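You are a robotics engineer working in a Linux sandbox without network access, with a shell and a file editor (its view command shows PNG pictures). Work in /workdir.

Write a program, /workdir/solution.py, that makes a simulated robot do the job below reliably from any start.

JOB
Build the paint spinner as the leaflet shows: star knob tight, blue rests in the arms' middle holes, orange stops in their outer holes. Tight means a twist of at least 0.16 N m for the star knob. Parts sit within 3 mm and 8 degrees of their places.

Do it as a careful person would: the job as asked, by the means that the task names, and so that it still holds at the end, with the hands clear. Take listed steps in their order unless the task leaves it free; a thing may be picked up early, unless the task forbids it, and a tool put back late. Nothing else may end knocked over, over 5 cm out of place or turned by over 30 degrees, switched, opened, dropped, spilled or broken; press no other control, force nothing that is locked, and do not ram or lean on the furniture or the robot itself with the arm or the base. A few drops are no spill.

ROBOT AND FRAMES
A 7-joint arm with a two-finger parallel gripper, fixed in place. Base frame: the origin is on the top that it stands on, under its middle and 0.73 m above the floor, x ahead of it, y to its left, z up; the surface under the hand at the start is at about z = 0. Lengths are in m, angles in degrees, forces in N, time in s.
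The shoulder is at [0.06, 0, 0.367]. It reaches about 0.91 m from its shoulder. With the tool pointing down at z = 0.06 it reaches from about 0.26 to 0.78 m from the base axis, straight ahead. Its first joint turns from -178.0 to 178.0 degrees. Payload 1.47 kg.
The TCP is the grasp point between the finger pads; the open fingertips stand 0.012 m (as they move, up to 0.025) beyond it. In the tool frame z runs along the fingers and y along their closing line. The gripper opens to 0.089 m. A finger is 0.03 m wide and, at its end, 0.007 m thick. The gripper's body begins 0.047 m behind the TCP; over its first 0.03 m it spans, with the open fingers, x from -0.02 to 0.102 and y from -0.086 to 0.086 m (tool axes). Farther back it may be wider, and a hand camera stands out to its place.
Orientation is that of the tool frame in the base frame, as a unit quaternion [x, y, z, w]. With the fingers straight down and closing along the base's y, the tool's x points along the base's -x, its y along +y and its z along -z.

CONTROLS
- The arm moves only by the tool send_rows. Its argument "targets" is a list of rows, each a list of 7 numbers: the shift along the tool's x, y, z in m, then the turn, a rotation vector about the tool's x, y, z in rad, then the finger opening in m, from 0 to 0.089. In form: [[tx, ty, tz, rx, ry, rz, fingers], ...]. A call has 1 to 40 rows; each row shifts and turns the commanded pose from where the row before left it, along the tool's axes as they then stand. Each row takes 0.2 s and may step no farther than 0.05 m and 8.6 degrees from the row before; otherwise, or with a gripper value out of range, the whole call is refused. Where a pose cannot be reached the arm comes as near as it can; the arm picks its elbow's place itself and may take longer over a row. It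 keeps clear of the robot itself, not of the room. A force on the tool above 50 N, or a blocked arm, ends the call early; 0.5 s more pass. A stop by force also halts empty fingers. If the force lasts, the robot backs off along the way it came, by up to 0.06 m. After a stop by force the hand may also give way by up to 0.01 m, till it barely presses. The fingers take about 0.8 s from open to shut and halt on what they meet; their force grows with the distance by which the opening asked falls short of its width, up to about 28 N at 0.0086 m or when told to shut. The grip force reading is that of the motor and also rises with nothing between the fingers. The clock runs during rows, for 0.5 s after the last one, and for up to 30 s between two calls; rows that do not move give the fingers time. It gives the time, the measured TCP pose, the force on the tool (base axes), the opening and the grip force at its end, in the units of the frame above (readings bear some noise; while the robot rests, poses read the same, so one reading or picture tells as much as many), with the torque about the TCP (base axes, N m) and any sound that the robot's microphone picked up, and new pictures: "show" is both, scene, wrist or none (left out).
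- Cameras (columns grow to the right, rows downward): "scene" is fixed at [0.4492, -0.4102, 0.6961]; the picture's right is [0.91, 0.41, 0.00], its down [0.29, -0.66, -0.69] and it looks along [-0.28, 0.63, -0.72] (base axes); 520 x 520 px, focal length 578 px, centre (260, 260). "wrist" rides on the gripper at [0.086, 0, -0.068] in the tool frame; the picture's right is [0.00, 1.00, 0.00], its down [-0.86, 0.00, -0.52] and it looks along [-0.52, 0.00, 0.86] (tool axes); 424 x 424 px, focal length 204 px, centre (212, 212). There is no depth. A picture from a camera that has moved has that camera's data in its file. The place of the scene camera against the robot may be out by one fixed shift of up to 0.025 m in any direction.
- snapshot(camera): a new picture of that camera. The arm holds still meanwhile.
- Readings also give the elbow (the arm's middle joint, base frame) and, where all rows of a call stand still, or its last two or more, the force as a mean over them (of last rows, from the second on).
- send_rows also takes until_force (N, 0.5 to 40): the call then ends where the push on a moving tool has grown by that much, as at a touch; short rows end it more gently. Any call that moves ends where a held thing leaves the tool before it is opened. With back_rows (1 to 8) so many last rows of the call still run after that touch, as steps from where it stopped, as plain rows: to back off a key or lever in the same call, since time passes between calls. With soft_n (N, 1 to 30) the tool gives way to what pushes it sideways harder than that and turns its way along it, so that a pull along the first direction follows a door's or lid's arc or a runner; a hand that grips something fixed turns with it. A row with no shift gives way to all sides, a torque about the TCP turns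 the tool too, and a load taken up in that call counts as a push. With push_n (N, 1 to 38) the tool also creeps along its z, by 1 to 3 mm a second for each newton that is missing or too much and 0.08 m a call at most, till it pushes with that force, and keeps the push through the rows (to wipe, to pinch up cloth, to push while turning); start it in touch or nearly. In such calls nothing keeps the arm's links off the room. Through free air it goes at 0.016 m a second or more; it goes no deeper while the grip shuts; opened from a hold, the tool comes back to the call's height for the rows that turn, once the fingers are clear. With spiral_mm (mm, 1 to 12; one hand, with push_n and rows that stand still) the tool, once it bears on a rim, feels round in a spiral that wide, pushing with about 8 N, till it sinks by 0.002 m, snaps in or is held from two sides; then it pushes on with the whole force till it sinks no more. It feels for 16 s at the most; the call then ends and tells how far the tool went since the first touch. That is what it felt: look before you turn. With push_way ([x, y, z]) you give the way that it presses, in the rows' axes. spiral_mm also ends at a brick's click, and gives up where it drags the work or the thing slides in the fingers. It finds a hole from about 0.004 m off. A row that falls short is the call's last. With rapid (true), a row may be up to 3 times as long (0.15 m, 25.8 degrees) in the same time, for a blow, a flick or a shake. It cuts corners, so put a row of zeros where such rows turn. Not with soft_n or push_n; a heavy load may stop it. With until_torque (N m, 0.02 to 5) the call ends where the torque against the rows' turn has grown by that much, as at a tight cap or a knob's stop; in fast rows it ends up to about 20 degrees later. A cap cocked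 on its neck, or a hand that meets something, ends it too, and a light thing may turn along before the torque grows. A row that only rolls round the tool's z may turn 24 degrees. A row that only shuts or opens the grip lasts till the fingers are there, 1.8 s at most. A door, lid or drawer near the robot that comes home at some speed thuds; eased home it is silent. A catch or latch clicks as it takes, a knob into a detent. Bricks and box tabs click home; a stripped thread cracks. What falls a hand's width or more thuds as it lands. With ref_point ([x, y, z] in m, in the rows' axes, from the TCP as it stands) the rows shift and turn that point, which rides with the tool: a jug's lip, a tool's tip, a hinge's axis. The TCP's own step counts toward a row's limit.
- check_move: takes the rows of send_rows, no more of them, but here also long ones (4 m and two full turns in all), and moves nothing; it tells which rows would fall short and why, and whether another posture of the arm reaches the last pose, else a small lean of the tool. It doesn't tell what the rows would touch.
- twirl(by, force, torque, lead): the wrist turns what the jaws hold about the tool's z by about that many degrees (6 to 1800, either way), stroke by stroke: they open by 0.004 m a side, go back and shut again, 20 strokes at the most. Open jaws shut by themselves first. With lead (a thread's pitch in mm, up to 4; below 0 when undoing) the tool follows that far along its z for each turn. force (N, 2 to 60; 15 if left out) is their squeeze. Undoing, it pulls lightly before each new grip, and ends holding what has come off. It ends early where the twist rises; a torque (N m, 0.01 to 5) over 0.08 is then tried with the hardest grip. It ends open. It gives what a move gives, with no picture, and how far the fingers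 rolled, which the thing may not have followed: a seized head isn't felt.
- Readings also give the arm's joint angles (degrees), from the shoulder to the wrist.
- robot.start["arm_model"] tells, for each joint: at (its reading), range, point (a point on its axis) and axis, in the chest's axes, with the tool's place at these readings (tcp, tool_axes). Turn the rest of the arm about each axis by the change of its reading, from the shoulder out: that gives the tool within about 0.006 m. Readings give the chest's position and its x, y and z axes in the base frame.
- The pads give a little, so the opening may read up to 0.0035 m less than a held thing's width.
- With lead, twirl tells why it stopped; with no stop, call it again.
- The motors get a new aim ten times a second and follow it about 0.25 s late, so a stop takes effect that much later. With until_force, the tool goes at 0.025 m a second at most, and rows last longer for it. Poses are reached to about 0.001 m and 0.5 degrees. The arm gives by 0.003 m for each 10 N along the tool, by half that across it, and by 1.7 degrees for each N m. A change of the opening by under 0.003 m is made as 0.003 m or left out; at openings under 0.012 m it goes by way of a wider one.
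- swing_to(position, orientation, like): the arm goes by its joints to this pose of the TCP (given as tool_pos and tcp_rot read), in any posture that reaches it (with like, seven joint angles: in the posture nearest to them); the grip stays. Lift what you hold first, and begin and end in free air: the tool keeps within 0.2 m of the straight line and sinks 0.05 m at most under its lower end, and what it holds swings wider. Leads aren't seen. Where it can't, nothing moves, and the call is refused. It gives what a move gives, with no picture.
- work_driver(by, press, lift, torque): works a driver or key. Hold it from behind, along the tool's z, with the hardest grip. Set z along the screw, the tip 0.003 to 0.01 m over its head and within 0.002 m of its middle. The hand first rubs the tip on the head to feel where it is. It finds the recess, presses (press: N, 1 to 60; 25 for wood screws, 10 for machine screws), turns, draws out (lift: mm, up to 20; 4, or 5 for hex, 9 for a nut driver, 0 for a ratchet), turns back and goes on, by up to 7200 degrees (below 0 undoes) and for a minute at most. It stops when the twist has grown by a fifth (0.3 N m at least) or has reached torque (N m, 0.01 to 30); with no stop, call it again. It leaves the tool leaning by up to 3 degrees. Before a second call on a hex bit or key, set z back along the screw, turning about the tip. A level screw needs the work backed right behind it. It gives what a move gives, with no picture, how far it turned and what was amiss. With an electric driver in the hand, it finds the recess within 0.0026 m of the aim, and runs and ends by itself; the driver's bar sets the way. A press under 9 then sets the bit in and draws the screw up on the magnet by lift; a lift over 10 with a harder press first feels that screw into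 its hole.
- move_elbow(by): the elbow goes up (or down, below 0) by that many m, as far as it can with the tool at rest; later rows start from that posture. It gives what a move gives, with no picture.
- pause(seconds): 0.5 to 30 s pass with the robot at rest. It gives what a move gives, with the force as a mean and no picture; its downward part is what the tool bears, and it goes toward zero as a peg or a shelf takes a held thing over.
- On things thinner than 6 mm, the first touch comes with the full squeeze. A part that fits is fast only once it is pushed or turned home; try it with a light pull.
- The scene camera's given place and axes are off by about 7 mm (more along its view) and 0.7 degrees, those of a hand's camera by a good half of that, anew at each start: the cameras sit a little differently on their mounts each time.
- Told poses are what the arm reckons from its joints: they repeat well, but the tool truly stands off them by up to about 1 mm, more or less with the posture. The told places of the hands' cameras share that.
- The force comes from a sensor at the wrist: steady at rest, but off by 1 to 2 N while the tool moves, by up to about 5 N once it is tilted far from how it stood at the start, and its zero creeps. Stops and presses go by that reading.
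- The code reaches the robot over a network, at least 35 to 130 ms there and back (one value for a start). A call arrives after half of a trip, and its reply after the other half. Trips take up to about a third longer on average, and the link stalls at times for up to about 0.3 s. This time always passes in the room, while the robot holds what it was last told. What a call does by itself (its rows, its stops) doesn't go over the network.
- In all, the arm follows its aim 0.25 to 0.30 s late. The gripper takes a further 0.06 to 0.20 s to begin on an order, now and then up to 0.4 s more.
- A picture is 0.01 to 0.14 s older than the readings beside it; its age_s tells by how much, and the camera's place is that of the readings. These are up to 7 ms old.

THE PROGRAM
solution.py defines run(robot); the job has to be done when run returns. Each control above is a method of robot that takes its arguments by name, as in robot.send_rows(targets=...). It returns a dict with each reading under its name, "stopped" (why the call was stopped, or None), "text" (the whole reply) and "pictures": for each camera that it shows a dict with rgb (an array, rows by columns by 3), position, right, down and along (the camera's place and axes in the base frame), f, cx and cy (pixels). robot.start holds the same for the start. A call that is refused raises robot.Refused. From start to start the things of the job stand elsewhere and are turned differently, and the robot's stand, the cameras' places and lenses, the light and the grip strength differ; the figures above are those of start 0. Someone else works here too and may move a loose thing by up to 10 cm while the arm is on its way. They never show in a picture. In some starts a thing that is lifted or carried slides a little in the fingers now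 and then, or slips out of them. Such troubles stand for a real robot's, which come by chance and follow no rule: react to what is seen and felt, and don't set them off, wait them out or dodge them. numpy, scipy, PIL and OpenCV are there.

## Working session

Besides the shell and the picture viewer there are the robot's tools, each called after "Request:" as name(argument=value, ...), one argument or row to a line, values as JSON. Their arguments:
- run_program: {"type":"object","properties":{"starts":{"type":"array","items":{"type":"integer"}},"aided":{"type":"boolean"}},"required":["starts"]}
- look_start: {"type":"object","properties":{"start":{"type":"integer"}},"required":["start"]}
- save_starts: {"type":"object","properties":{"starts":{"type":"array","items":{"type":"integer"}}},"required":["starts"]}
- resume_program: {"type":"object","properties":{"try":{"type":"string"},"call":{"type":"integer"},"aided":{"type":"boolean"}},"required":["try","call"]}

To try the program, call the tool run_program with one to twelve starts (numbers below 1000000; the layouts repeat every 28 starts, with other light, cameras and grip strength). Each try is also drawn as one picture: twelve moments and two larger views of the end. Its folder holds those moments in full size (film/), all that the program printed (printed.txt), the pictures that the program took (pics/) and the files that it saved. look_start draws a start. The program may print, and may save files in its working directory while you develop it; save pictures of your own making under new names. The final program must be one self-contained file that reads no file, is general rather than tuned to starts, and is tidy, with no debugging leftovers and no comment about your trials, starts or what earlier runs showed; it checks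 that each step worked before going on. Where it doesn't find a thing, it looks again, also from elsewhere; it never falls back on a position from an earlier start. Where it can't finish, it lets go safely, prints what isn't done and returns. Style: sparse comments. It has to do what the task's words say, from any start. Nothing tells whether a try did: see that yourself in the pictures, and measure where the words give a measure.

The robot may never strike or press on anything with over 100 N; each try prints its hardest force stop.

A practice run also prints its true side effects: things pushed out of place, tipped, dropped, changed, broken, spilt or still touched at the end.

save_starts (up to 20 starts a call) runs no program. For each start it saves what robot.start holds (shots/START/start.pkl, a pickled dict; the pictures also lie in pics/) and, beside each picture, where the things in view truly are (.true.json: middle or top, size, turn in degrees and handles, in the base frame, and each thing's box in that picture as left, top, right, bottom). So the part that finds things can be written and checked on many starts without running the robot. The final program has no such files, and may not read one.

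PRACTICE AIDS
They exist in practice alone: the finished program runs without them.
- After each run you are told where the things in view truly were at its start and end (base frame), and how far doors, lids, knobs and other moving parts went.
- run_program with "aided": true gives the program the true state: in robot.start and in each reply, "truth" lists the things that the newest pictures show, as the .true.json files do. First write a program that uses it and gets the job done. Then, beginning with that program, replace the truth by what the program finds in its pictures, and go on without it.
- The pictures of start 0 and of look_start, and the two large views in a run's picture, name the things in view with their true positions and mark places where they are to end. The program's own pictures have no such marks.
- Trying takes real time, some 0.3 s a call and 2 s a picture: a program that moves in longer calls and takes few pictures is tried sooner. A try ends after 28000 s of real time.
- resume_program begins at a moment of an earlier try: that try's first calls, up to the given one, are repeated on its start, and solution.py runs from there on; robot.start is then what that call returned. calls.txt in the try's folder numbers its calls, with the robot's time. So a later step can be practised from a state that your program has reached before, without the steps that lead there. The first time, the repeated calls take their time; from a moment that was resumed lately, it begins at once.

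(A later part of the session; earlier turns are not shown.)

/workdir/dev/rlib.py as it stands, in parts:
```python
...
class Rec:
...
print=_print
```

```bash
cd /workdir && cat src/h_build.py | head -420
```

```text
# ---------------------------------------------------------------- building

ORDER = (BEARING, HUB, ARM, KNOB, REST, STOP)
PEG_HOLE = {REST: HOLES[1], STOP: HOLES[2]}
ARM_TOP, SEATED = 0.072, 0.0022


def entry_of(shape):
    """The height of a part's underside where it meets the stud or its hole."""
    return ARM_TOP if shape in PEG_HOLE else STUD_TOP


def holes_in(arm, shape):
    """The poses of a peg in the two holes that an arm has for it."""
    up = arm.T if arm.T[2, 2] > 0 else arm.T @ pose(2 * ARM.middle, X * np.pi)
    return up @ SPINS[::12] @ pose((PEG_HOLE[shape], 0, ARM.height - PIN))


class Builder(Bench):
    def __init__(self, robot):
        super().__init__(robot)
        self.cross, self.width, self.retreat = 0.0, 0.0, None
        self.stocked = self.tight = False

    def due(self):
        return next((shape for shape in ORDER if len(self.mounted(shape)) < STOCK[shape]), None)

    def notch_down(self):
        return bool(self.mounted(ARM))

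    def seats(self, shape):
        """The poses in which the next part of a shape may be mounted, what it then rides on, and a cost for each."""
        centre = self.foot.T[:3, 3] + Z * SEAT[shape]
        if shape in PEG_HOLE:
            poses, bases = [], []
            for arm in self.mounted(ARM):
                for T in holes_in(arm, shape):
                    hole = T[:3, 3] + PIN * T[:3, 2]
                    if all(norm((peg.middle - hole)[:2]) > 0.012 for peg in self.mounted(shape)):
                        poses += list(pose((*hole[:2], centre[2]), Z * bearing_of(T[:3, 0])) @ SPINS[::2])
                        bases += [arm] * len(SPINS[::2])
            return np.array(poses), bases, np.resize(np.abs(SPINS[::2, 1, 0]), len(poses))
        if shape is ARM:
            hub, first = self.mounted(HUB)[0], self.mounted(ARM)
            poses = pose(centre, Z * bearing_of((first or [hub])[0].T[:3, 0])) @ SPINS[::6]
            poses = poses[1::2] @ pose(2 * ARM.middle, X * np.pi) if first else poses
            return poses, [hub] * len(poses), np.zeros(len(poses))
        poses = pose(centre, Z * self.cross) @ SPINS[::6 if shape is HUB else 1]
        return poses, [self.foot] * len(poses), np.zeros(len(poses))

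    def seat_access(self, thing, grips, least=0.0012):
        shape = thing.shape
        places, _, costs = self.seats(shape)
        slack = 0.002 if shape in PEG_HOLE else 0
        rise = entry_of(shape) + 0.025 - SEAT[shape] - slack
        access = Access(WIDTH[shape], shifted(places, Z * slack), grips, self.room(thing), rise, costs, least)
        access.cost += 10 * ramp(-access.tools[..., 2, 0], 0.5, 0.9)
        if shape is KNOB:
            access.cost[:, (grips[:, 2, 2] > -np.cos(rad(5))) | (np.abs(grips[:, 0, 3]) > 0.0035)] = np.inf
        return access

    def on_spinner(self, thing):
        points = carry(thing.T, thing.shape.points)
        return any(solid.distance(points).min() < 0.004 for solid in solids_of(self.mounted(), thing) + self.foot.solids[2:])

    def pick_access(self, thing, grips, width=None, rise=0.02):
        rise = max(rise, self.on_spinner(thing) * (entry_of(thing.shape) + 0.012 - thing.middle[2] + thing.shape.middle[2]))
        places, costs = alike(thing.shape, thing.T), 0
        if thing.shape is ARM:  # the closing fingers roll it into line
            rolls = np.repeat(rad([0, 8, -8, 16, -16]), 2)
            places = np.tile(places, (5, 1, 1)) @ pose(ARM.middle, np.outer(rolls, X)) @ pose(-ARM.middle)
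            costs = 5 * np.abs(rolls)
        solids = [solid for solid in self.room(thing) if not (thing.cornered and solid in self.cloths)]
        access = Access(width or WIDTH[thing.shape], places, grips, solids, rise, costs)
        access.cost += np.random.default_rng(thing.tries).uniform(0, 3 * max(0, thing.tries - 1), access.cost.shape)
        return access

    def free_spots(self, thing):
        """A few roomy, level places among the things that stand on the table, or on the parts board."""
        long, boards = thing.shape is ARM, self.all(PARTS_BOARD)
        along, steps = np.linspace(-0.105, 0.105, 8) if long else [0], np.arange(-40, 41) * 0.016
        x, y, yaw = grid(steps, steps, rad(np.arange(0, 180, 15) if long else [0]))
        centre = (boards or [self.foot])[0].T
        spots = pose(centre[:3, 3] * (1, 1, 0), Z * bearing_of(centre[:3, 0])) @ pose(np.c_[x, y, 0 * x], np.outer(yaw, Z))
        ground = [carry(t.T, t.shape.points) for t in self.things if t.shape in GROUNDED]
        ground += [[solid.T[:3, 3]] for solid in STAND[1:2] + self.leaflet[:1]]
        for side in ConvexHull(np.concatenate(ground)[:, :2]).equations:
            spots = spots[spots[:, :2, 3] @ side[:2] + np.abs(spots[:, :2, 0] @ side[:2]) * along[-1] + side[2] < -0.025]
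        lines = carry(spots, np.outer(along, X))
        gaps = np.min([solid.distance(lines + Z * z).min(1) for solid in STAND + self.room(thing, *boards) for z in (0.01, 0.06)], 0)
        for board in solids_of(boards):
            beyond = (np.abs(board.local(lines)) - board.half)[..., :2].max(-1)
            on_it = beyond.max(1) < 0
            spots[on_it, 2, 3] = PARTS_BOARD.height
            gaps = np.minimum(gaps, np.where(on_it, 0.025 - beyond.max(1), beyond.min(1)))
        merit = np.minimum(gaps, 0.09) - 0.25 * np.abs(norm(spots[:, :3, 3] - SHOULDER) - 0.45) - (gaps < 0.033)
        chosen = []
        while len(chosen) < (12 if long else 3) and merit.max(initial=-1) > -0.5:
            chosen.append(spots[merit.argmax()])
            merit[norm(lines - lines[merit.argmax()]).max(1) < (0.035 if long else 0.09)] = -1
        return chosen

    def resting_places(self, thing):
        """Groups of alike poses in which a thing may be put down, and a cost for each group."""
        shape = thing.shape
        ways = [(np.eye(4), 3 * (shape in PEG_HOLE))]
        if shape is ARM:  # held across its thickness, it is let go leaning and falls flat
            ways = [(spin(X, rad(side + lean)), 4 * (bool(side) != self.notch_down())) for side in (0, 180) for lean in (0, 55, -55)]
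        elif shape is not BEARING:
            ways += [(turn @ spin(Y, rad(tilt)), 0) for turn in SPINS[::3] for tilt in ((75, 100) if shape is KNOB else (90,))]
        groups = []
        for spot, (way, cost) in itertools.product(self.free_spots(thing), ways):
            T = way @ pose(-shape.middle)
            poses = alike(shape, spot @ shifted(T, -Z * carry(T, shape.points)[:, 2].min()))
            groups.append((poses[::1 if shape in (HUB, ARM) else 2 if way[2, 2] > 0.5 else 12], cost))
        return groups

    def rest_access(self, thing, groups, grips, least=0.0012):
        if not groups:
            raise Trouble(f"no room to put the {thing.shape.name} down")
        places, costs = zip(*[(T, cost) for poses, cost in groups for T in poses])
        width = self.width if self.held else WIDTH[thing.shape]
        return Access(width, shifted(np.array(places), Z * 0.002), grips, self.room(thing), 0.025, costs, least)

    def approach(self, access, choose):
        """Travels to the start of the cheapest way in that the arm can follow; returns its (place, grip)."""
        for _ in range(8):
            grip = choose()
            if grip is None:
                break
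            i = access.best(grip)
            if not self.held:
                self.arm.fingers(access.opening[i])
            if self.arm.travel(access.q[i]) and self.arm.can_follow([way_out(access.tools[i], access.rise)[0], access.tools[i]]):
                return i
            access.cost[norm(access.q - access.q[i]) < 0.15] = np.inf
        return None

    def leave(self, rise):
        self.retreat, (lifted, away) = None, way_out(self.arm.T, rise)
        self.arm.go(lifted, 0.008)
        if self.held and self.held.shape is ARM and (shift := self.way_aside()).any():
            self.arm.go(shifted(lifted, shift), 0.008)
            away = shifted(away, shift)
        self.arm.go(away)

    def way_aside(self):
        """The shortest level shift that takes the load out from under whatever overhangs it."""
        far, way = np.c_[[0, 0], grid((0.025, 0.05, 0.08, 0.12), rad(np.arange(0, 360, 30)))]
        shifts = far[:, None] * heading(way)
        path = np.r_[np.linspace(0 * shifts, shifts, 6), np.linspace(shifts, shifts + 0.1 * Z, 8)]
        spheres = np.r_[finger_balls(self.width), hand_balls(self.width), self.arm.load]
        gaps = clearance(carry_balls(pose(path.reshape(-1, 3)) @ self.arm.T, spheres), STAND + self.room(), 0.005)
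        return shifts[np.argmax(gaps.reshape(len(path), -1).min(0) - 0.03 * far)]

    def grasp(self, thing, access, choose):
        """Closes the fingers on a thing; returns the chosen (place, grip)."""
        i = self.approach(access, choose)
        if i is None:
            raise Trouble(f"no way to take the {thing.shape.name}")
        before = thing.T
        self.confirm(thing)
        change = thing.T @ inverse(before)
        tool = change @ access.tools[i]
        self.retreat = way_out(tool, access.rise)[0]
        if self.arm.feel(self.retreat, 0.005, 8) or self.arm.feel(shifted(tool, Z * 0.004), 0.004, 6):
            raise Trouble(f"the fingers met something on their way to the {thing.shape.name}")
        self.arm.settle(shifted(tool, Z * 0.004), 0.0006)
        if self.arm.feel(tool, 0.002, 5):
            self.arm.line(shifted(self.arm.T, Z * 0.001))
        self.arm.fingers(0)
        if not min(access.width, WIDTH.get(thing.shape, 1)) - 0.0045 < self.arm.opening < access.width + 0.0045:
            self.arm.fingers(access.opening[i])
            raise Trouble(f"the fingers missed the {thing.shape.name}")
        drift = (inverse(self.arm.T) @ tool)[:3, 3] * (1, 0, 1)
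        self.grip = pose(drift) @ inverse(access.tools[i]) @ access.places[i[0]]
        return i

    def pick(self, thing, access, choose):
        _, grip = self.grasp(thing, access, choose)
        if thing.shape is KNOB and norm(thing.T[:3, 3] - self.foot.T[:3, 3] - Z * (SEAT[KNOB] + 0.005)) < 0.008:
            self.unscrew()
        self.held, self.width, self.arm.load = thing, self.arm.opening, carry_balls(self.grip, thing.shape.balls)
        thing.cornered = 0
        self.leave(access.rise)
        return grip

    def release(self, rise):
        thing, self.held = self.held, None
        thing.T, self.arm.load = self.arm.T @ self.grip, self.arm.load[:0]
        self.arm.fingers(max(self.arm.order, self.arm.opening + 0.008, WIDTH[thing.shape] + 0.008))
        self.leave(rise)

    def holding(self):
        """Whether the thing that was picked is still between the fingers; if not, it is looked for anew."""
        if self.held and self.arm.opening < 0.4 * self.width:
            self.held, self.arm.load, self.stocked = None, self.arm.load[:0], False
        return bool(self.held)

    def measure_grip(self, view):
        """Fits the held thing's pose in the hand, allowing for its having slid or swung."""
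        if not self.holding():
            raise Moved("the part slipped out of the fingers")
        shape, blockers, tool = self.held.shape, self.blockers(self.held), view.tool
        pad = pose(Z * (fingertip(self.arm.opening) - 0.006))
        turns = rad([0, 15, 30, 45] if shape is KNOB else [0])
        x, z, pitch, turn = grid((0, -0.005, 0.005), (0, -0.004, 0.004, 0.009), rad([0, -8, 8, -18, 18, -32, 32]), turns)
        slipped = tool @ pad @ pose(np.c_[x, 0 * x, z], np.outer(pitch, Y)) @ inverse(pad) @ self.grip @ spin(Z, turn)
        spread = (0.004, 0.04, 0.004) if shape is ARM else (0.03, 0.04, 0.04)
        poses = refine(shape, slipped, [view], blockers, stiffness((0.0015, 0.0008, 0.0012), spread, tool), (5, 4, 3, 2, 2))
        scores = judge(shape, poses, [view], blockers)[0]
        best = np.argmax(scores - 0.08 * np.any([x, z, pitch], 0))
        if scores[best] > 0.18:
            self.grip, self.held.T = inverse(tool) @ poses[best], poses[best]
            self.arm.load = carry_balls(self.grip, shape.balls)

    def put_down(self, groups):
        thing = self.held
        access = self.rest_access(thing, groups, self.grip[None], -0.001)
        i = self.approach(access, lambda: cheapest(0, access))
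        if i is None:
            raise Trouble(f"no way to put the {thing.shape.name} down")
        self.retreat = way_out(access.tools[i], access.rise)[0]
        if not self.arm.feel(self.retreat, 0.005, 4) and not self.arm.feel(shifted(access.tools[i], Z * 0.005), 0.003, 3):
            self.arm.feel(shifted(access.tools[i], -Z * 0.006), 0.001, 2)
        self.release(access.rise)

    def regrasp(self, thing, grips, costs, pick, seat):
        """Puts a thing down in the pose from which the fewest and easiest grips lead to its seat."""
        groups = self.resting_places(thing)
        rest = self.rest_access(thing, groups, grips)
        for end in (pick, seat, rest):
            end.check(np.flatnonzero(~end.checked))
        ends = np.cumsum([len(poses) for poses, _ in groups])
        there = np.array([cost.min(0) for cost in np.split(rest.cost, ends[:-1])])
        onward = (there + costs + seat.cost.min(0)).min(1)
        for _ in range(2):
            onward = np.minimum(onward, 5 + (there + costs + (there + onward[:, None]).min(0)).min(1))
        options = there + onward[:, None]
        grip = self.pick(thing, pick, lambda: cheapest(costs + options.min(0), pick))
        self.measure_grip(self.view())
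        self.put_down([(poses, cost) for (poses, _), cost in zip(groups, options[:, grip]) if np.isfinite(cost)])

    def bring_out(self, thing):
        """Takes a thing by any grip that has room, and puts it down in a free place."""
        ways = [(costs, self.pick_access(thing, grips, width, rise)) for rise in (0.02, LOW_RISE)
                for grips, costs, width in spare_holds(thing.shape, alike(thing.shape, thing.T)[0]) if len(grips)]
        ways = [way for way in ways if cheapest(*way) is not None]
        thing.cornered += 1
        if not ways:
            raise Trouble(f"no way to take the {thing.shape.name}")
        costs, pick = ways[(thing.cornered - 1) // 2 % len(ways)]
        self.pick(thing, pick, lambda: cheapest(costs, pick))
        self.put_down(self.resting_places(thing))

    def turn_over(self, thing):
        """Stands an arm on one end and lays it down on its other face; it pivots between the pads."""
        spots = np.array([T for spot in self.free_spots(thing) for T in spot @ SPINS[::12]]).reshape(-1, 4, 4)
        turned = spin(X, np.pi * self.notch_down()) @ pose(-ARM.middle)
        places = spots @ pose((-0.105, 0, 0.003), -Y * rad(70)) @ pose(X * ARM_REACH) @ turned

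        def choose(grips, costs, stand, *pick):
            while len(spots) and (grip := cheapest(costs, stand, *pick)) is not None:
                i = stand.best(grip)
                q, reached = postures(laying_down(stand.tools[i], grips[grip], spots[i[0]]), stand.q[i])
                if reached.all() and self.arm.gaps(q[:-1], WIDTH[ARM], np.zeros((0, 4)), self.room(thing)).min() > 0.004:
                    return grip
                stand.cost[i] = np.inf
            return None

        grips, costs = end_holds()
        pick, stand = self.pick_access(thing, grips), Access(WIDTH[ARM], places, grips, self.room(thing), 0.03, steep=-0.4)
        if choose(grips, costs, stand, pick) is None:
            return self.bring_out(thing)
        self.pick(thing, pick, lambda: choose(grips, costs, stand, pick))
        stand = Access(WIDTH[ARM], places, self.grip[None], self.room(thing), 0.03, steep=-0.4)
        i = self.approach(stand, lambda: choose([self.grip], 0, stand))
        if i is None or not self.arm.feel(shifted(stand.tools[i], -Z * 0.015), 0.002, 2):
            raise Trouble("no way to stand the arm on its end")
        self.arm.send(self.arm.rows_through(laying_down(self.arm.T, self.grip, spots[i[0]])), until_force=15)
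        laid = spots[i[0]] @ pose((-END_GRIP, 0, ARM.middle[2])) @ turned
        self.grip = inverse(self.arm.T) @ shifted(laid, (held_end(self.arm.T @ self.grip) - spots[i[0], :3, 3]) * (1, 1, 0))
        self.release(0.025)

    def fetch(self, thing):
        """Picks a part up with a grip in which it can be mounted."""
        grips, costs = holds_on(thing.shape)
        for _ in range(5):
            self.locate(thing)
            pick, seat = self.pick_access(thing, grips), self.seat_access(thing, grips)
            if cheapest(costs, pick) is None:
                self.bring_out(thing)
            elif thing.shape is ARM and (thing.T[2, 2] < 0) != self.notch_down():
                self.turn_over(thing)
            elif cheapest(costs, pick, seat) is None:
                self.regrasp(thing, grips, costs, pick, seat)
            else:
                self.pick(thing, pick, lambda: cheapest(costs, pick, seat))
                if thing.shape is not ARM or self.arm.opening < WIDTH[ARM] + 0.001:
                    return
                self.put_down(self.resting_places(thing))  # it is caught by its edges
        raise Trouble(f"no grip serves to mount the {thing.shape.name}")

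    def hover(self):
        """Brings the held part over a seat and measures both; returns the seat's number."""
        for _ in range(4):
            access = self.seat_access(self.held, self.grip[None], -0.0005)
            i = self.approach(access, lambda: cheapest(0, access))
            if i is None:
                break
            self.retreat = None
            if not self.arm.feel(way_out(access.tools[i], access.rise)[0], 0.005, 5):
                view, before = self.view(), self.seats(self.held.shape)[0][i[0]]
                self.measure_grip(view)
                if self.follow_spinner([view], 0.0015):
                    tool = self.seats(self.held.shape)[0][i[0]] @ inverse(self.grip)
                    if self.arm.miss(shifted(tool, Z * access.rise)) < 0.009:
                        return i[0]
                    continue
            self.arm.go(shifted(self.arm.T, Z * 0.04))
            self.measure_spinner()
        raise Trouble(f"no way to bring the {self.held.shape.name} to its seat")

    def height_over(self, seat):
        return ((self.arm.T @ self.grip)[2, 3] - seat[2, 3])

    def lower(self, seat, offset):
        """Lowers the held part onto a seat; tells whether it got there."""
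        shape, arm = self.held.shape, self.arm
        tool, entry = shifted(seat, offset) @ inverse(self.grip), entry_of(shape) - SEAT[shape]
        self.retreat = shifted(tool, Z * (entry + 0.025))
        above = shifted(tool, Z * (entry + (0.007 if shape in PEG_HOLE else 0.004)))
        if arm.feel(above, 0.004, 4):
            return False
        arm.settle(above, 0.0003)
        if shape is KNOB:
            if arm.feel(tool, 0.001, 3) and entry - 0.003 < self.height_over(seat) < entry + 0.002:
                arm.send([[0, 0, 0, 0, 0, 0, arm.order]] * 5, push_n=8, spiral_mm=2, push_way=(-arm.T[2, :3]).tolist())
            return 0.003 < self.height_over(seat) < entry - 0.003
        if shape in PEG_HOLE:
            arm.feel(shifted(tool, -Z * 0.001), 0.0015, 2.5)
            return self.height_over(seat) < 0.0032
        touched = arm.feel(shifted(tool, Z * (entry - 0.016)), 0.0015, 3)
        if touched and self.height_over(seat) > entry - 0.005:
            return False
        for turn in rad([0, 0, 2, -4, 6, -8, 10, -12]):
            if touched:
                arm.robot.pause(seconds=0.5)
                give = np.clip(np.array(arm.reply["contact_force"]) * (1, 1, 0) * 2e-4, -0.001, 0.001)
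                about = pose(seat[:3, 3], Z * turn * (shape is ARM)) @ pose(-seat[:3, 3])
                arm.line(shifted(about @ arm.T, give + Z * 0.002))
            touched = arm.feel(shifted(arm.T, -Z * max(0, self.height_over(seat) - 0.004)), 0.003, 4) \
                or arm.feel(shifted(arm.T, -Z * (self.height_over(seat) + 0.001)), 0.0015, 3)
            if self.height_over(seat) < 0.003:
                return True
        return False

    def tighten(self):
        for _ in range(6):
            stopped = self.arm.twirl(720, torque=0.25)
            if stopped and "no room" not in stopped:
                return "rose to the torque" in stopped
        return False

    def unscrew(self):
        self.tight = False
        for _ in range(6):
            if "come off" in self.arm.twirl(-720, force=28):
                return self.arm.fingers(0)
        raise Trouble("the star knob does not come off")

    def find_on_seat(self, thing, seat, views, turns=(0,)):
        """Measures how high a part sits over its seat; None if it is not there at all."""
        shape, blockers = thing.shape, self.blockers(thing)
        rises = np.arange(0, entry_of(shape) - SEAT[shape] + 0.003, 0.0045 if shape is ARM else 0.003)
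        rise, turn = grid(rises, rad(range(0, 60, 12) if shape is KNOB else turns))
        starts = nudged(shape, seat, np.outer(rise, np.eye(6)[2]) + np.outer(turn, np.eye(6)[5]))
        poses = refine(shape, starts, views, blockers, stiffness((0.0008, 0.0008, 0.0015), (0.02, 0.02, 0.1)), (4, 3, 2, 2))
        scores, merits = judge(shape, poses, views, blockers)
        best = np.argmax(np.where(merits > merits.max() - 40, scores - 0.05 * (rise > 0), -1))
        if scores[best] > 0.28:
            thing.T = poses[best]
            return thing.T[2, 3] - seat[2, 3]
        return None

    def seat_of(self, thing, base):
        """Where a part that was let go over its base belongs, as the base now stands."""
        shape = thing.shape
        if shape in PEG_HOLE:
            return min(holes_in(base, shape), key=lambda T: norm(T[:3, 3] - thing.middle))
        T = levelled(shape, thing.T)
        return shifted(T, self.foot.T[:3, 3] + Z * SEAT[shape] + shape.middle - carry(T, shape.middle[None])[0])

    def sits(self, thing, base, views):
        height = self.find_on_seat(thing, self.seat_of(thing, base), views)
        return height is not None and abs(height) < SEATED

    def mount_part(self, thing):
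        shape = thing.shape
        self.fetch(thing)
        for along, across in ((0, 0), (0, 0), (1, 0), (-1, 0), (0, 1), (0, -1)):
            i = self.hover()
            seats, bases, _ = self.seats(shape)
            side = unit(self.arm.T[:3, 1] * (1, 1, 0))
            if self.lower(seats[i], 0.0018 * (along * np.cross(side, Z) + across * side)):
                break
            self.back_off()
        else:
            raise Trouble(f"the {shape.name} does not go in")
        if shape is KNOB:
            self.tight = self.tighten()
        self.release(entry_of(shape) + 0.02 - SEAT[shape])
        if shape is KNOB and not self.tight:
            raise Moved("the star knob does not come tight")
        views = [self.view()] if shape in PEG_HOLE else []
        if not (views and self.follow_spinner(views, 0.0015) and self.sits(thing, bases[i], views)):
            if not self.sits(thing, bases[i], self.measure_spinner(thing)):
                raise Moved(f"the {shape.name} does not sit in its place")
        thing.base = bases[i]
```

```bash
cd /workdir && cat src/h_build.py | tail -n +421
```

```text
    def spinner_gaps(self, frames):
        """The room that the finished spinner, and the hand over it, would have in each pose."""
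        spoke = np.r_[balls((0.03, 0, 0.066), (0.112, 0, 0.066), 0.017, 5), [[0.11, 0, 0.105, 0.02], [0.1, 0, 0.15, 0.03]]]
        ring = carry_balls(SPINS[::2], np.array([[0.09, 0, 0.19, 0.03]])).reshape(-1, 4)
        outline = np.r_[carry_balls(SPINS[::6], spoke).reshape(-1, 4), ring]
        return clearance(carry_balls(frames, outline), STAND + self.leaflet + self.cloths, 0.04)

    def sites(self, part):
        """Shifts of the foot, each with its best turn of the cross, best first."""
        here, rotor = self.foot.T[:3, 3] * (1, 1, 0), self.mounted(ARM) or self.mounted(HUB)
        far, way = np.c_[[0, 0], grid(np.r_[np.arange(0.016, 0.05, 0.0075), np.arange(0.06, 0.17, 0.015)], rad(np.arange(0, 360, 15)))]
        shifts = far[:, None] * heading(way)
        loose = [thing for thing in self.things if thing is not self.foot and not thing.base]
        path = np.array([balls(here + Z * 0.005, here + shift + Z * 0.005, FOOT.radius, 6) for shift in shifts])
        gaps = np.array([clearance(path, [solid]) for solid in solids_of(loose) + self.cloths + self.leaflet + STAND[1:2]])
        squeeze = (np.minimum(0.008, gaps[:, :1]) - gaps).max(0)
        effort = 4 + 20 * far + 300 * np.maximum(squeeze, 0) + 6 * (norm(here + shifts - self.foot.home[:3, 3]) > 0.048)
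        effort = np.where(squeeze > 0.006, np.inf, effort * (far > 0))

        turns = np.outer((1, -1), rad(np.arange(0, 46, 5)))
        frames = pose((here + shifts)[:, None, None], (turns + (bearing_of(rotor[0].T[:3, 0]) if rotor else 0))[..., None] * Z)
        gaps = self.spinner_gaps(frames.reshape(-1, 4, 4)).reshape(frames.shape[:3])
        cost = effort[:, None, None] + 40 * ramp(gaps, 0.004, -0.02) + 9 * ramp(gaps, 0.018, 0.002) ** 2 + ramp(gaps, 0.04, 0)
        cost += 3 * bool(rotor) * (turns != 0)
        if self.mounted(ARM):
            cost[np.minimum.accumulate(gaps, -1) < np.minimum(gaps[..., :1], 0) - 0.002] = np.inf
        tips = carry(frames, HOLES[2] * SPINS[::6, :3, 0])
        cost += 8 * ramp(norm(tips - SHOULDER).min(-1), 0.24, 0.1) ** 2 + 10 * ramp(norm(tips - SHOULDER).max(-1), 0.68, 0.78)
        for thing in loose:
            if thing.sure and thing.shape in (KNOB, REST, STOP):
                cost += 4 * ramp(norm((tips - thing.middle)[..., :2]).min(-1), 0.07, 0.02) ** 2
        rides = norm((part.middle - here)[:2]) < FOOT.radius
        aside, along = np.sort(np.abs(carry(inverse(frames[:1] if rides else frames), part.middle[None])[..., 0, :2])).transpose(3, 0, 1, 2)
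        cost += 50 * part.cornered * ramp(np.hypot(aside, np.maximum(along - ARM_REACH, 0)), 0.11, 0)
        options = [(row.min(), shift, turns.flat[row.argmin()]) for shift, row in zip(shifts, cost)] + [(cost[0, 0, 0], shifts[0], 0)]
        return [option[1:] for option in sorted(options, key=lambda option: option[0])]

    def make_room(self, part):
        """Slides the foot and turns the rotor if the arms, or the hand at a part, would lack room."""
        self.foot.tries += 1
        for attempt in range(5 * bool(self.foot.tries % 3)):
            for shift, turn in self.sites(part):
                if not shift.any() and not (turn and self.mounted(HUB)):
                    self.cross, self.foot.tries = turn, 0
                    return
                if not attempt or (self.slide_foot(shift) if shift.any() else self.turn_rotor(turn)):
                    break
            self.measure_spinner()

    def take_hold(self, thing, width, grips, costs, riders, change, rise):
        """Grasps a piece of the spinner, if a grip has room both before and after a change of its pose."""
        solids = self.room(self.foot, *self.mounted())
        ends = [Access(width, (T @ thing.T)[None], grips, solids + [solid.moved(T) for solid in riders], rise) for T in (np.eye(4), change)]
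        return cheapest(costs, *ends) is not None and bool(self.grasp(thing, ends[0], lambda: cheapest(costs, *ends)))

    def slide_foot(self, shift):
        """Drags the foot by its spindle; tells whether there was a grip for that."""
        foot = self.foot
        top = max([0.04] + [SEAT[thing.shape] + thing.shape.height for thing in self.mounted(BEARING, HUB, ARM)])
        width, band = (WIDTH[KNOB], (0.086, 0.095)) if self.mounted(KNOB) else (0.012 if top < 0.06 else 0.009, (top, STUD_TOP))
        grips, costs = round_holds(width, band, (band[0] + 0.008, band[1] - 0.005), bearing_of(shift) + rad([45, 90, 135, -45, -90, -135]))
        costs, grips = costs + 3 * np.abs(grips[:, 0, :3] @ unit(shift)), grips @ pose(-foot.T[:3, 3]) @ foot.T
        riders, rise = solids_of(self.mounted(), *self.mounted(KNOB)) + foot.solids[:2], STUD_TOP + 0.02 - band[0]
        if not self.take_hold(foot, width, grips, costs, riders, pose(shift), rise):
            return False
        start = self.arm.T
        bearing_weight = {"push_n": 13, "push_way": start[2, :3].tolist()}
        self.arm.send([[0, 0, 0, 0, 0, 0, 0]] * 4, **bearing_weight)
        self.arm.feel(shifted(self.arm.T, shift), 0.002, 35, **bearing_weight)
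        self.arm.fingers(width + 0.018)
        self.move(foot, shifted(foot.T, (self.arm.T - start)[:3, 3] * (1, 1, 0)))
        self.leave(rise)
        return True

    def turn_rotor(self, angle):
        """Turns the rotor by an arm or by the hub; tells whether there was a grip for that."""
        hub, centre = self.mounted(HUB)[0], self.foot.T[:3, 3]
        arc = pose(centre, np.outer(np.linspace(0, angle, 9)[1:], Z)) @ pose(-centre)
        for thing in (self.mounted(ARM) or [hub])[::-1]:
            grips, costs = holds_on(thing.shape)
            grips = np.concatenate([grips @ turn for turn in alike(thing.shape, np.eye(4))])
            riders = solids_of([self.foot, *self.mounted()], thing)
            if self.take_hold(thing, WIDTH[thing.shape], grips, np.resize(costs, len(grips)), riders, arc[-1], 0.05):
                start = self.arm.T
                self.arm.send(self.arm.rows_through(arc @ start), until_force=12)
                self.arm.fingers(WIDTH[thing.shape] + 0.008)
                self.move(hub, pose(centre, Z * turn_of(self.arm.T @ inverse(start))[2]) @ pose(-centre) @ hub.T)
                self.leave(0.05)
                return True
        return False

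    def back_off(self):
        """Leaves a tight place the way that the hand came."""
        if self.retreat is not None:
            self.leave(max(0, self.retreat[2, 3] - self.arm.T[2, 3]))

    def recover(self):
        """Ends with the hand empty and in free air."""
        self.back_off()
        self.arm.note(self.robot.pause(seconds=1))
        if self.holding():
            self.put_down(self.resting_places(self.held))

    def next_part(self, shape):
        loose = [thing for thing in self.all(shape) if not thing.base]
        if not loose:
            raise Moved(f"a {shape.name} is missing")

        def rank(thing):
            wrong_way = shape is ARM and (thing.T[2, 2] < 0) != self.notch_down()
            return (thing.tries + 2.5 * wrong_way + 0.5 * (not thing.sure) - 6 * self.on_spinner(thing),
                    round(thing.T[2, 2], 1), -norm(thing.middle - self.foot.middle))

        return min(loose, key=rank)

    def inspect(self):
        """Looks the spinner over from all sides to see what is on it."""
        views = self.measure_spinner()
        views += self.look_round(self.foot, 2, 0.24, views)
        self.follow_spinner(views, 0.0015)
        if self.mounted(KNOB):
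            self.count_pegs(views)
        else:
            self.check_spindle(views)

    def count_pegs(self, views):
        for shape, arm in itertools.product(PEG_HOLE, self.mounted(ARM)):
            for T in holes_in(arm, shape):
                peg = Thing(shape, T)
                there = [thing for thing in self.all(shape) if norm(thing.middle - peg.middle) < 0.012]
                self.things = [thing for thing in self.things if thing not in there]
                if self.sits(peg, arm, views):
                    peg.base, there = arm, [peg]
                elif self.bears_out(peg, T, views, 0.25) is not None:
                    there = [thing for thing in there if not thing.base]
                self.things += there

    def check_spindle(self, views):
        """Sees whether the part that is due has got onto the spindle, and whether it sits."""
        shape = self.due()
        seats, bases, _ = self.seats(shape)
        part = Thing(shape, seats[0])
        self.things = [thing for thing in self.things
                       if thing.base or thing.shape is not shape or norm((thing.middle - part.middle)[:2]) > 0.012]
        turns = {HUB: range(0, 90, 15), ARM: range(-60, 61, 6) if self.mounted(ARM) else range(0, 180, 6)}.get(shape, [0])
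        height = self.find_on_seat(part, part.T, views, turns)
        if height is not None:
            part.base = bases[0] if abs(height) < SEATED and (shape is not KNOB or self.tight) else None
            self.things.append(part)

    def take_stock(self):
        """Looks the table over, and finds all that is not where it was known to be."""
        if not self.surveys:
            self.arm.line(shifted(self.arm.T, Z * max(0, 0.37 - self.arm.T[2, 3])))
        views = self.survey()
        if self.calibrated:
            self.forget_moved(views)
            self.inspect()
        else:
            self.learn_room(views)
        self.find_things(STOCK, views)
        self.stocked = True

    def step(self):
        """Does the next thing that is due; tells whether the job is done."""
        if not self.stocked:
            self.take_stock()
        shape = self.due()
        if shape is None:
            self.inspect()
            return self.due() is None
        thing = self.next_part(shape)
        if thing.cornered or not (shape is KNOB or self.on_spinner(thing)):
            self.make_room(thing)
        thing.tries += 1
        self.mount_part(thing)
        return False

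    def build(self):
        troubles = 0
        while troubles < 30:
            try:
                if self.held or self.retreat is not None:
                    self.recover()
                if self.step():
                    break
            except (Trouble, self.robot.Refused) as trouble:
                print(f"Trying again: {trouble}")
                self.stocked &= not isinstance(trouble, Moved)
                troubles += 1
        self.finish()

    def finish(self):
        try:
            self.recover()
        except (Trouble, self.robot.Refused):
            self.arm.feel(shifted(self.arm.T, -Z * self.arm.T[2, 3]), 0.003, 3)
            self.arm.fingers(self.arm.opening + 0.01)
        self.arm.line(shifted(self.arm.T, Z * max(0, 0.25 - self.arm.T[2, 3])))
        missing = [f"{STOCK[shape] - len(self.mounted(shape))} {shape.name}" for shape in ORDER
                   if len(self.mounted(shape)) < STOCK[shape]]
        print(f"Not mounted: {', '.join(missing)}." if missing else "The paint spinner is built.")


def run(robot):
    Builder(robot).build()
```

```bash
cd /workdir && cat dev/hook.py dev/rlib.py dev/vlib.py dev/mk.sh dev/lg.sh dev/brief.sh dev/ed.py
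```

```text
# ================================================================ development only
import pickle, time, copy, os
np.set_printoptions(precision=1, suppress=True, linewidth=200)
KIND={'spinner foot':FOOT,'thrust bearing':BEARING,'spinner hub':HUB,'spinner arm':ARM,'star knob':KNOB,'blue canvas rest':REST,'orange canvas stop':STOP,'spinner parts board':PARTS_BOARD,'peg board':PEG_BOARD}
SHAPES={s.name:s for s in KIND.values()}
Shape.__reduce__=lambda s:(SHAPES.get,(s.name,))
_print=print; LOG=None
def note(*a): QUIET or _print(*a,file=LOG,flush=True)
QUIET=False
def print(*a,**k):
    _print(*a,flush=True)
    if LOG: note('>>>',*a)
class Proxy:
    def __init__(s,robot):
        s.r=robot; s.start=robot.start; s.Refused=robot.Refused; s.n=0; s.log=[]; s.truth=robot.start.get('truth') or []; s.t=0
    def __getattr__(s,name):
        f=getattr(s.r,name)
        def call(**k):
            s.n+=1
            try: r=f(**k)
            except s.Refused as e:
                note('   REFUSED',s.n,name,str(e)[:150]); s.log.append((name,k,str(e))); raise
            if name=='snapshot': s.truth=r.get('truth') or []
            s.t=r.get('time_s',s.t)
            keep=dict(r)
            if r.get('pictures'): keep['pictures']={c:{**p,'rgb':cv2.imencode('.png',p['rgb'])[1]} for c,p in r['pictures'].items()}
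            s.log.append((name,k,keep))
            if r.get('stopped') and (VERBOSE or 'changed by as much' not in r['stopped']): note('   stop',s.n,name,r['stopped'][:50],r.get('contact_force'),r.get('tool_pos'))
            if name=='twirl': note('   twirl',r['tool_pos'],r['width'],r['text'].split('chest axes')[1].split('\n',1)[-1].replace('\n','; ')[:200])
            return r
        return call
VERBOSE=False
def err(b,th,T=None):
    T=th.T if T is None else T
    m=carry(T,th.shape.middle[None])[0]
    c=[t for t in b.robot.truth if KIND.get(t['name']) is th.shape]
    if not c: return f'at {m*1000} tilt {np.degrees(tilt_of(T)):.0f}'
    t=min(c,key=lambda t:norm(np.array(t['centre'])-m))
    out=f"err {(m-t['centre'])*1000} tilt {np.degrees(tilt_of(T)):.0f}/{t['tilt']}"
    if th.shape in (ARM,HUB): out+=f" yaw {wrap(np.degrees(bearing_of(T[:3,0]))-t['yaw'],360/th.shape.turns):.1f}"
    return out+f" true {np.array(t['centre'])*1000}"
def say(b,*a): note(f'[{b.robot.n} {b.robot.t:.0f}s]',*a)
def after(cls,name,tell):
    f=getattr(cls,name)
    def g(self,*a,**k):
        r=f(self,*a,**k); tell(self,r,*a,**k); return r
    setattr(cls,name,g)
def hold_text(b):
    T=b.arm.T; g=b.grip
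    return f"tool az {np.degrees(bearing_of(T[:3,0])):.0f} lean {np.degrees(np.arcsin(T[2,0])):.0f} side {np.degrees(np.arcsin(T[2,1])):.0f} grip {g[:3,3]*1000} pitch {np.degrees(np.arctan2(g[0,2],-g[2,2])):.1f} w {b.arm.opening}"
after(Builder,'take_stock',lambda b,r:say(b,'stock',{s.name[:6]:len(b.all(s)) for s in STOCK if len(b.all(s))!=STOCK[s]},'leaflet',len(b.leaflet),'cloths',len(b.cloths)))
after(Bench,'learn_camera',lambda b,r,*a:say(b,'camera',(inverse(CAMERA)@b.mount)[:3,3]*1000,np.degrees(turn_of(inverse(CAMERA)@b.mount))))
after(Bench,'identify',lambda b,r,th,v:say(b,' identify',th.shape.name,len(v),f'{r[1]:.2f}',err(b,th,r[0])))
after(Bench,'confirm',lambda b,r,th:say(b,' confirm',err(b,th)))
after(Bench,'follow_spinner',lambda b,r,v,s:say(b,' spinner',len(v),r,'|'.join(err(b,t).split(' true')[0] for t in [b.foot]+(b.mounted(ARM) or b.mounted(HUB)))))
after(Builder,'grasp',lambda b,r,th,*a:say(b,' grasp',th.shape.name,hold_text(b)))
after(Builder,'measure_grip',lambda b,r,v:say(b,' in hand',f'{agreement(b.held.shape,b.held.T,[v],b.blockers(b.held)):.2f}',err(b,b.held).split(' true')[0],hold_text(b)))
after(Builder,'lower',lambda b,r,seat,off:say(b,' lower',r,f'{b.height_over(seat)*1000:.1f}',b.arm.reply['contact_force'],off*1000))
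after(Builder,'find_on_seat',lambda b,r,th,seat,v,*a:(r is not None or th in b.things) and say(b,' seat',th.shape.name,None if r is None else round(r*1000,1),f'{agreement(th.shape,th.T,v,b.blockers(th)):.2f}',err(b,th)))
after(Builder,'slide_foot',lambda b,r,s:r and say(b,' slid',s*1000,round(np.degrees(b.cross)),err(b,b.foot)))
after(Builder,'turn_rotor',lambda b,r,a:r and say(b,' turned rotor',round(np.degrees(a)),b.arm.reply['contact_force'],err(b,b.mounted(HUB)[0])))
after(Builder,'bring_out',lambda b,r,th:say(b,' brought out',th.shape.name))
after(Builder,'inspect',lambda b,r:say(b,'inspected',len(b.mounted(REST)),len(b.mounted(STOP))))
after(Builder,'put_down',lambda b,r,*a:say(b,' put down',hold_text(b)))
after(Builder,'turn_over',lambda b,r,th:say(b,' turned over',b.arm.reply['contact_force'],hold_text(b)))
after(Builder,'mount_part',lambda b,r,th:say(b,'MOUNTED',th.shape.name))
STATE=('mount','balance','things','leaflet','cloths','held','grip','surveys','cross','calibrated','stocked','tight')
STATES={}
_step=Builder.step
def step(b):
    STATES[b.robot.n]=pickle.dumps({k:(None if getattr(b,k) is UNSEEN else [(t.shape.name,t.T,b.things.index(t.base) if t.base else None,t.home,t.tries,t.sure) for t in b.things] if k=='things' else [(s.T,s.half,s.round) for s in getattr(b,k)] if k in('leaflet','cloths') else getattr(b,k)) for k in STATE if k!='held'})
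    if b.robot.n>STOP_AT: raise KeyboardInterrupt
    return _step(b)
Builder.step=step
def restore(b,blob):
    d=pickle.loads(blob); b.calibrated=d.get('surveyed',False)
    for k,v in d.items():
        if k=='things':
            b.things=[Thing(SHAPES[n],T) for n,T,*_ in v]
            for t,(n,T,base,home,tries,*sure) in zip(b.things,v): t.base,t.home,t.tries,t.sure=None if base is None else b.things[base],home,tries,(sure or [True])[0]
        elif k in('leaflet','cloths'): setattr(b,k,UNSEEN if v is None else [Solid(*s) for s in v])
        else: setattr(b,k,v)
    if b.leaflet and b.leaflet is not UNSEEN and b.leaflet[0].half[0]>0.028:
        s=b.leaflet[0]; b.leaflet[0]=Solid(s.T@pose(X*0.002),s.half-X*0.002)
DROPS={}; RNG=np.random.default_rng(1)
_hover=Builder.hover
def drop(b):
    name=b.held.shape.name
    access=b.seat_access(b.held,b.grip[None],-0.0005)
    if cheapest(0,access) is not None:
        access.cost+=RNG.uniform(0,30,access.cost.shape)*(name in SCATTER)
        route=b.arm.route(access.q[access.best(0)],0.025) or b.arm.route(access.q[access.best(0)],0.012)
        if route:
            path=np.concatenate([np.linspace(p,q,int(5+100*norm(tool_pose(p[None])[0,:3,3]-tool_pose(q[None])[0,:3,3]))) for p,q in zip([b.arm.q]+route,route)]); k=int(RNG.uniform(DROP_FROM,1)*(len(path)-1))
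            b.arm.travel(path[k]); rest=tool_pose(path[-1:])[0][:3,3]-b.arm.T[:3,3]
            goal=shifted(b.arm.T,unit(rest)*min(norm(rest),0.06))@pose(turn=RNG.normal(size=3)*(0.1,0.05,0.1))
            b.arm.order=min(OPEN,b.arm.opening+0.012); b.arm.line(goal,0.02); say(b,'DROPPED',name,b.arm.T[:3,3]*1000)
            b.arm.line(shifted(b.arm.T,Z*0.03)); b.arm.fingers(0)
            raise Trouble('test drop')
SCATTER=(); DROP_FROM=0.1
def hover(b):
    name=b.held.shape.name
    if DROPS.get(name,0)>0 and RNG.random()<0.7+0.3*(STOCK[b.held.shape]==1):
        DROPS[name]-=1; drop(b)
    return _hover(b)
Builder.hover=hover
RESUME=TWEAK=None; STOP_AT=1000; SEED=0
def run(robot):
    global LOG; LOG=open('log.txt','w')
    p=Proxy(robot); global RNG; RNG=np.random.default_rng(int(robot.start['pictures']['wrist']['rgb'].sum()) if robot.start.get('pictures') else SEED)
    if RESUME:
        old=pickle.load(open(f'/workdir/runs/{RESUME[0]}/rec.pkl','rb'))
        last=[r for n,k,r in old['log'][:RESUME[1]] if isinstance(r,dict) and 'tool_pos' in r][-1]
        p.start={**last,'pictures':old['start']['pictures']}; p.n=RESUME[1]; p.log=old['log'][:p.n]
    b=Builder(p)
    if RESUME: restore(b,old['states'][RESUME[1]]); b.arm.order=b.arm.opening
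    if TWEAK: TWEAK(b)
    try: b.build()
    except KeyboardInterrupt: pass
    finally:
        pickle.dump(dict(start=dict(p.start),log=p.log,states=STATES),open('rec.pkl','wb'))
        print('END calls',p.n,'pictures',sum(n=='snapshot' for n,_,_ in p.log))
_seen=set(); _say=print
def print(*a,**k):
    if a and a[0] in _seen: return note('>>>',*a)
    _seen.add(a[0] if a else 0); _say(*a)
exec(open('dev/vlib.py').read())
_tp=true_pose
exec(compile(open('dev/hook.py').read(),'dev/hook.py','exec'))
class Rec:
    def __init__(s,name):
        d=pickle.load(open(f'runs/{name}/rec.pkl','rb')); s.log,s.states,s.start=d['log'],d['states'],d['start']
    def reply(s,n):
        r=s.log[n-1][2]
        if isinstance(r,dict) and r.get('pictures'): r={**r,'pictures':{c:{**p,'rgb':cv2.imdecode(p['rgb'],1)} for c,p in r['pictures'].items()}}
        return r
    def last(s,n): return ([s.start]+[r for _,_,r in s.log[:n] if isinstance(r,dict) and 'tool_pos' in r])[-1]
    def snaps(s,a=0,b=None): return [i+1 for i,(n,_,_) in enumerate(s.log) if n=='snapshot' and a<=i+1<=(b or 1e9)]
    def bench(s,n):
        """builder in the state of the last step at or before call n, with a robot that replays from there"""
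        k=max(k for k in s.states if k<=n); rec=s
        class Robot:
            class Refused(Exception): pass
            start={**s.last(k),'pictures':s.start['pictures']}; n=k
            def __getattr__(r,name):
                def call(**kw):
                    r.n+=1
                    if r.n>len(rec.log) or rec.log[r.n-1][0]!=name: print('diverged',r.n,name); raise KeyboardInterrupt
                    if isinstance(rec.log[r.n-1][2],str): raise r.Refused(rec.log[r.n-1][2])
                    return rec.reply(r.n)
                return call
        p=Proxy(Robot()); p.n=k; b=Builder(p); restore(b,s.states[k]); return b
    def view(s,n,b):
        l=s.last(n); return View(s.reply(n)['pictures']['wrist'],pose(l['tool_pos'],Rotation.from_quat(l['tcp_rot']).as_rotvec()),l['width'],b.mount,b.balance)
    def truth(s,n,shape,near):
        return _tp(min((t for t in s.log[n-1][2]['truth'] if KIND.get(t['name']) is shape),key=lambda t:norm(np.array(t['centre'])-near)))
print=_print
import glob,pickle,time,sys,os,warnings
for _f in sorted(glob.glob('src/*.py')): exec(compile(open(_f).read(),_f,'exec'))
from PIL import Image, ImageDraw
np.set_printoptions(precision=2,suppress=True,linewidth=200)
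MOUNTS=pickle.load(open('dev/mounts_c.pkl','rb')) if os.path.exists('dev/mounts_c.pkl') else {}
SETS=sorted(glob.glob('runs/00[89]_start*/data.pkl'),key=lambda f:int(f.split('start')[1].split('/')[0]))
def sno(f): return int(f.split('start')[1].split('/')[0])
KIND={'spinner foot':FOOT,'thrust bearing':BEARING,'spinner hub':HUB,'spinner arm':ARM,'star knob':KNOB,'blue canvas rest':REST,'orange canvas stop':STOP,'spinner parts board':PARTS_BOARD,'peg board':PEG_BOARD}
def true_pose(t):
    sh=KIND[t['name']]; yaw=rad(t['yaw']+(90 if 'board' in t['name'] else 30 if 'knob' in t['name'] else 0))
    return pose(t['centre'],Z*yaw)@spin(X,rad(t['tilt']))@pose(-sh.middle)
def load(f,mount=None,bal=None):
    d=pickle.load(open(f,'rb')); m=(MOUNTS.get(f,CAMERA) if mount is None else mount).copy()
    if bal is None: bal=grey_balance([s['pic'] for s in d['shots'][:8]]) if 'grey_balance' in globals() else np.ones(3)
    for s in d['shots']: s['view']=View(s['pic'],s['T'],s['w'],m,bal)
    d['mount']=m; return d
def overlay(view,items,blockers=(),size=280,half=None,gamma=0.7):
    sh,T=items[0]; c=carry(T,sh.middle[None]); uv=view.pixels(c)[0][0]; z=carry(inverse(view.camera),c)[0,2]
    r=half or max(sh.radius*2,sh.height)*0.8/z*204; k=size/2/r
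    A=np.array([[k,0,size/2-k*uv[0]],[0,k,size/2-k*uv[1]]])
    im=cv2.warpAffine(view.fine,A,(size,size),flags=cv2.INTER_CUBIC); im=np.ascontiguousarray((np.clip(im/255,0,1)**gamma*255).astype('u1'))
    for sh,T in items:
        m=Match(sh,T[None],view,list(blockers),2); s=m.support*np.exp(-(m.offset/1.2)**2)
        for p,q in zip(m.uv@A[:,:2].T+A[:,2],s): cv2.circle(im,(int(p[0]*8),int(p[1]*8)),8,(0,255,0) if q>0.3 else (255,0,255),-1,shift=3)
    return im
def sheet(tiles,cols=6,name='pics/m.png'):
    h,w=tiles[0].shape[:2]; W=Image.new('RGB',(w*cols,h*((len(tiles)+cols-1)//cols)))
    for k,t in enumerate(tiles): W.paste(Image.fromarray(t),(k%cols*w,k//cols*h))
    W.save(name)
#!/bin/bash
# dev build: mk.sh [extra python line]
cd /workdir; cat src/*.py dev/hook.py > solution.py; echo "$1" >> solution.py; python3 -c "import ast;ast.parse(open('solution.py').read())"
#!/bin/bash
# lg.sh run from to : log lines between call numbers
awk -v a=$2 -v b=$3 '{ if (match($0,/^\[[0-9]+/)) n=substr($0,2,RLENGTH-1)+0; if (n>=a && n<=b) print }' /workdir/runs/$1/log.txt | sed 's/ \+/ /g; s/tilt 0\/0//g; s/\[ /[/g; s/ \]/]/g; s/Trying again/TA/' | cut -c1-${4:-170} | uniq
#!/bin/bash
# brief.sh run : the notable lines
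grep -E "DROPPED|>>>|MOUNTED|stock|put down|brought|turned|slid|REFUSED|stop " /workdir/runs/$1/log.txt | grep -v "test drop" | grep -vE "^\[[0-9]+ [0-9]+s\]  (identify|grasp|seat)" | sed -E 's/ +/ /g; s/Trying again/TA/; s/ (tool az|leaflet|err).*//; s/^\[([0-9]+) [0-9]+s\]/\1/; s/MOUNTED/M/; s/blue rest/rest/; s/orange stop/stop/; s/star knob/knob/; s/>>> //; s/REFUSED [0-9]+/REFUSED/' | cut -c1-${2:-90} | uniq -c | sed -E 's/^ +1 //; s/^ +([0-9]+) /\1x /' | tr '\n' ';'; echo
def sub(path,*pairs):
    s=open(path).read()
    for a,b in zip(pairs[::2],pairs[1::2]):
        assert s.count(a)==1,(s.count(a),a[:80])
        s=s.replace(a,b)
    open(path,'w').write(s)
```

```bash
cd /workdir && dev/brief.sh 032_start29 | cut -c1-200 | head -70
```

```text
32 stock {};49 slid [23. 39.8 0. ] 0;70 DROPPED bearing [181.7 248.1 150.8];96 stock {};135 M bearing;155 DROPPED hub [245.9 221.5 177. ];183 stock {};224 M hub;TA: the fingers met something on their 
```

```bash
cd /workdir && dev/brief.sh 032_start29; dev/lg.sh 032_start29 500 700 | head -50; export OMP_NUM_THREADS=1 OPENBLAS_NUM_THREADS=1; python3 - <<'E'
exec(open('dev/rlib.py').read())
r=Rec('032_start29'); print(sorted(r.states), len(r.log))
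E
```

```text
32 stock {};49 slid [23. 39.8 0. ] 0;70 DROPPED bearing [181.7 248.1 150.8];96 stock {};135 M bearing;155 DROPPED hub [245.9 221.5 177. ];183 stock {};224 M hub;TA: the fingers met something on their way to the arm;TA: no way to take the arm;269 put down;269 brought out arm;269 turned over [0.0, 0.7, 0.2];296 turned over [0.2, 0.3, 0.1];315 DROPPED arm [238.9 168.4 165.9];341 stock {};359 turned rotor -25 [-0.2, 0.3, 0.1];382 DROPPED arm [231.7 184.5 177.1];408 stock {};433 turned over [-0.3, 0.4, -0.1];470 M arm;492 turned over [-0.2, 0.2, -0.2];529 M arm;545 DROPPED knob [231.8 279.8 167.9];573 stock {};23x TA: no way to put the knob down;Not mounted: 1 knob, 4 rest, 4 stop.;END calls 614 pictures 145;
[500 854s] confirm err [0.6 -0.1 -0.1] tilt 180/180 yaw -0.4 true [91. 403. 15.]
[504 862s] grasp arm tool az 50 lean 0 side -8 grip [44.7 0. 15.7] pitch 180.0 w 0.0288
[511 870s] in hand 0.59 err [-0.2 0.3 -1.2] tilt 180/172 yaw -0.2 tool az -22 lean 0 side 0 grip [44.6 -0.6 16.3] pitch -179.8 w 0.0288
[511 870s] spinner 1 True err [-0. -0.1 0.1] |err [0.5 -0.2 -0.2]  yaw 0.2
[522 886s] lower True 0.7 [0.6, 1.4, 1.1] [-0. 0. 0.]
[529 895s] spinner 2 True err [-0.3 -0.2 0.1] |err [-0.1 -0.2 0.] tilt 0/180 yaw 89.7
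[529 895s] seat arm -0.6 0.61 err [-0.3 -0.6 -0.6] tilt 180/180 yaw -0.3 true [247. 221. 65.]
[529 895s] MOUNTED arm
[533 901s] identify star knob 2 0.57 err [-0.1 0.6 0.4]  true [161. 410. 20.]
[537 906s] confirm err [-0.1 1.1 0.2]  true [161. 410. 20.]
[541 914s] grasp star knob tool az 79 lean 0 side 0 grip [-0.1 0. 34.5] pitch 0.0 w 0.0335
[545 919s] DROPPED star knob [231.8 279.8 167.9]
>>> TA: test drop
[564 940s] spinner 8 True err [-0.7 -0.1 0.5] |err [-0.9 0.1 0.4] tilt 179/180 yaw -0.2|err [-0.5 0.1 0.4] tilt 0/180 yaw 89.8
[569 954s] spinner 2 True err [-0.6 -0.3 0.3] |err [-0.6 -0.5 0.2] tilt 180/180 yaw -0.3|err [-0.2 -0.2 0.3] tilt 1/180 yaw 89.5
[573 961s] spinner 4 True err [-0.1 -0.6 0.9] |err [-0.5 -0.5 0.2] tilt 180/180 yaw -0.3|err [-0.2 -0.2 0.3] tilt 1/180 yaw 89.5
[573 961s] inspected 0 0
[573 961s] stock {} leaflet 3 cloths 7
[577 973s] identify star knob 2 0.52 err [-0.4 -0.5 -0.1] tilt 180/180 true [180. 351. 12.]
[581 984s] confirm err [-0.2 -0.3 0.1] tilt 180/180 true [180. 351. 12.]
[585 991s] grasp star knob tool az 109 lean -30 side -0 grip [1.3 0. 8.9] pitch 150.0 w 0.0348
[588 994s] in hand 0.52 err [-0.5 -0.2 -0.3] tilt 180/180 tool az 109 lean -30 side -0 grip [1.9 -0. 8.4] pitch 150.2 w 0.0348
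>>> TA: no way to put the star knob down
>>> Not mounted: 1 star knob, 4 blue rest, 4 orange stop.
>>> END calls 614 pictures 145
[0, 73, 135, 158, 224, 237, 243, 318, 385, 470, 529, 548] 614
```

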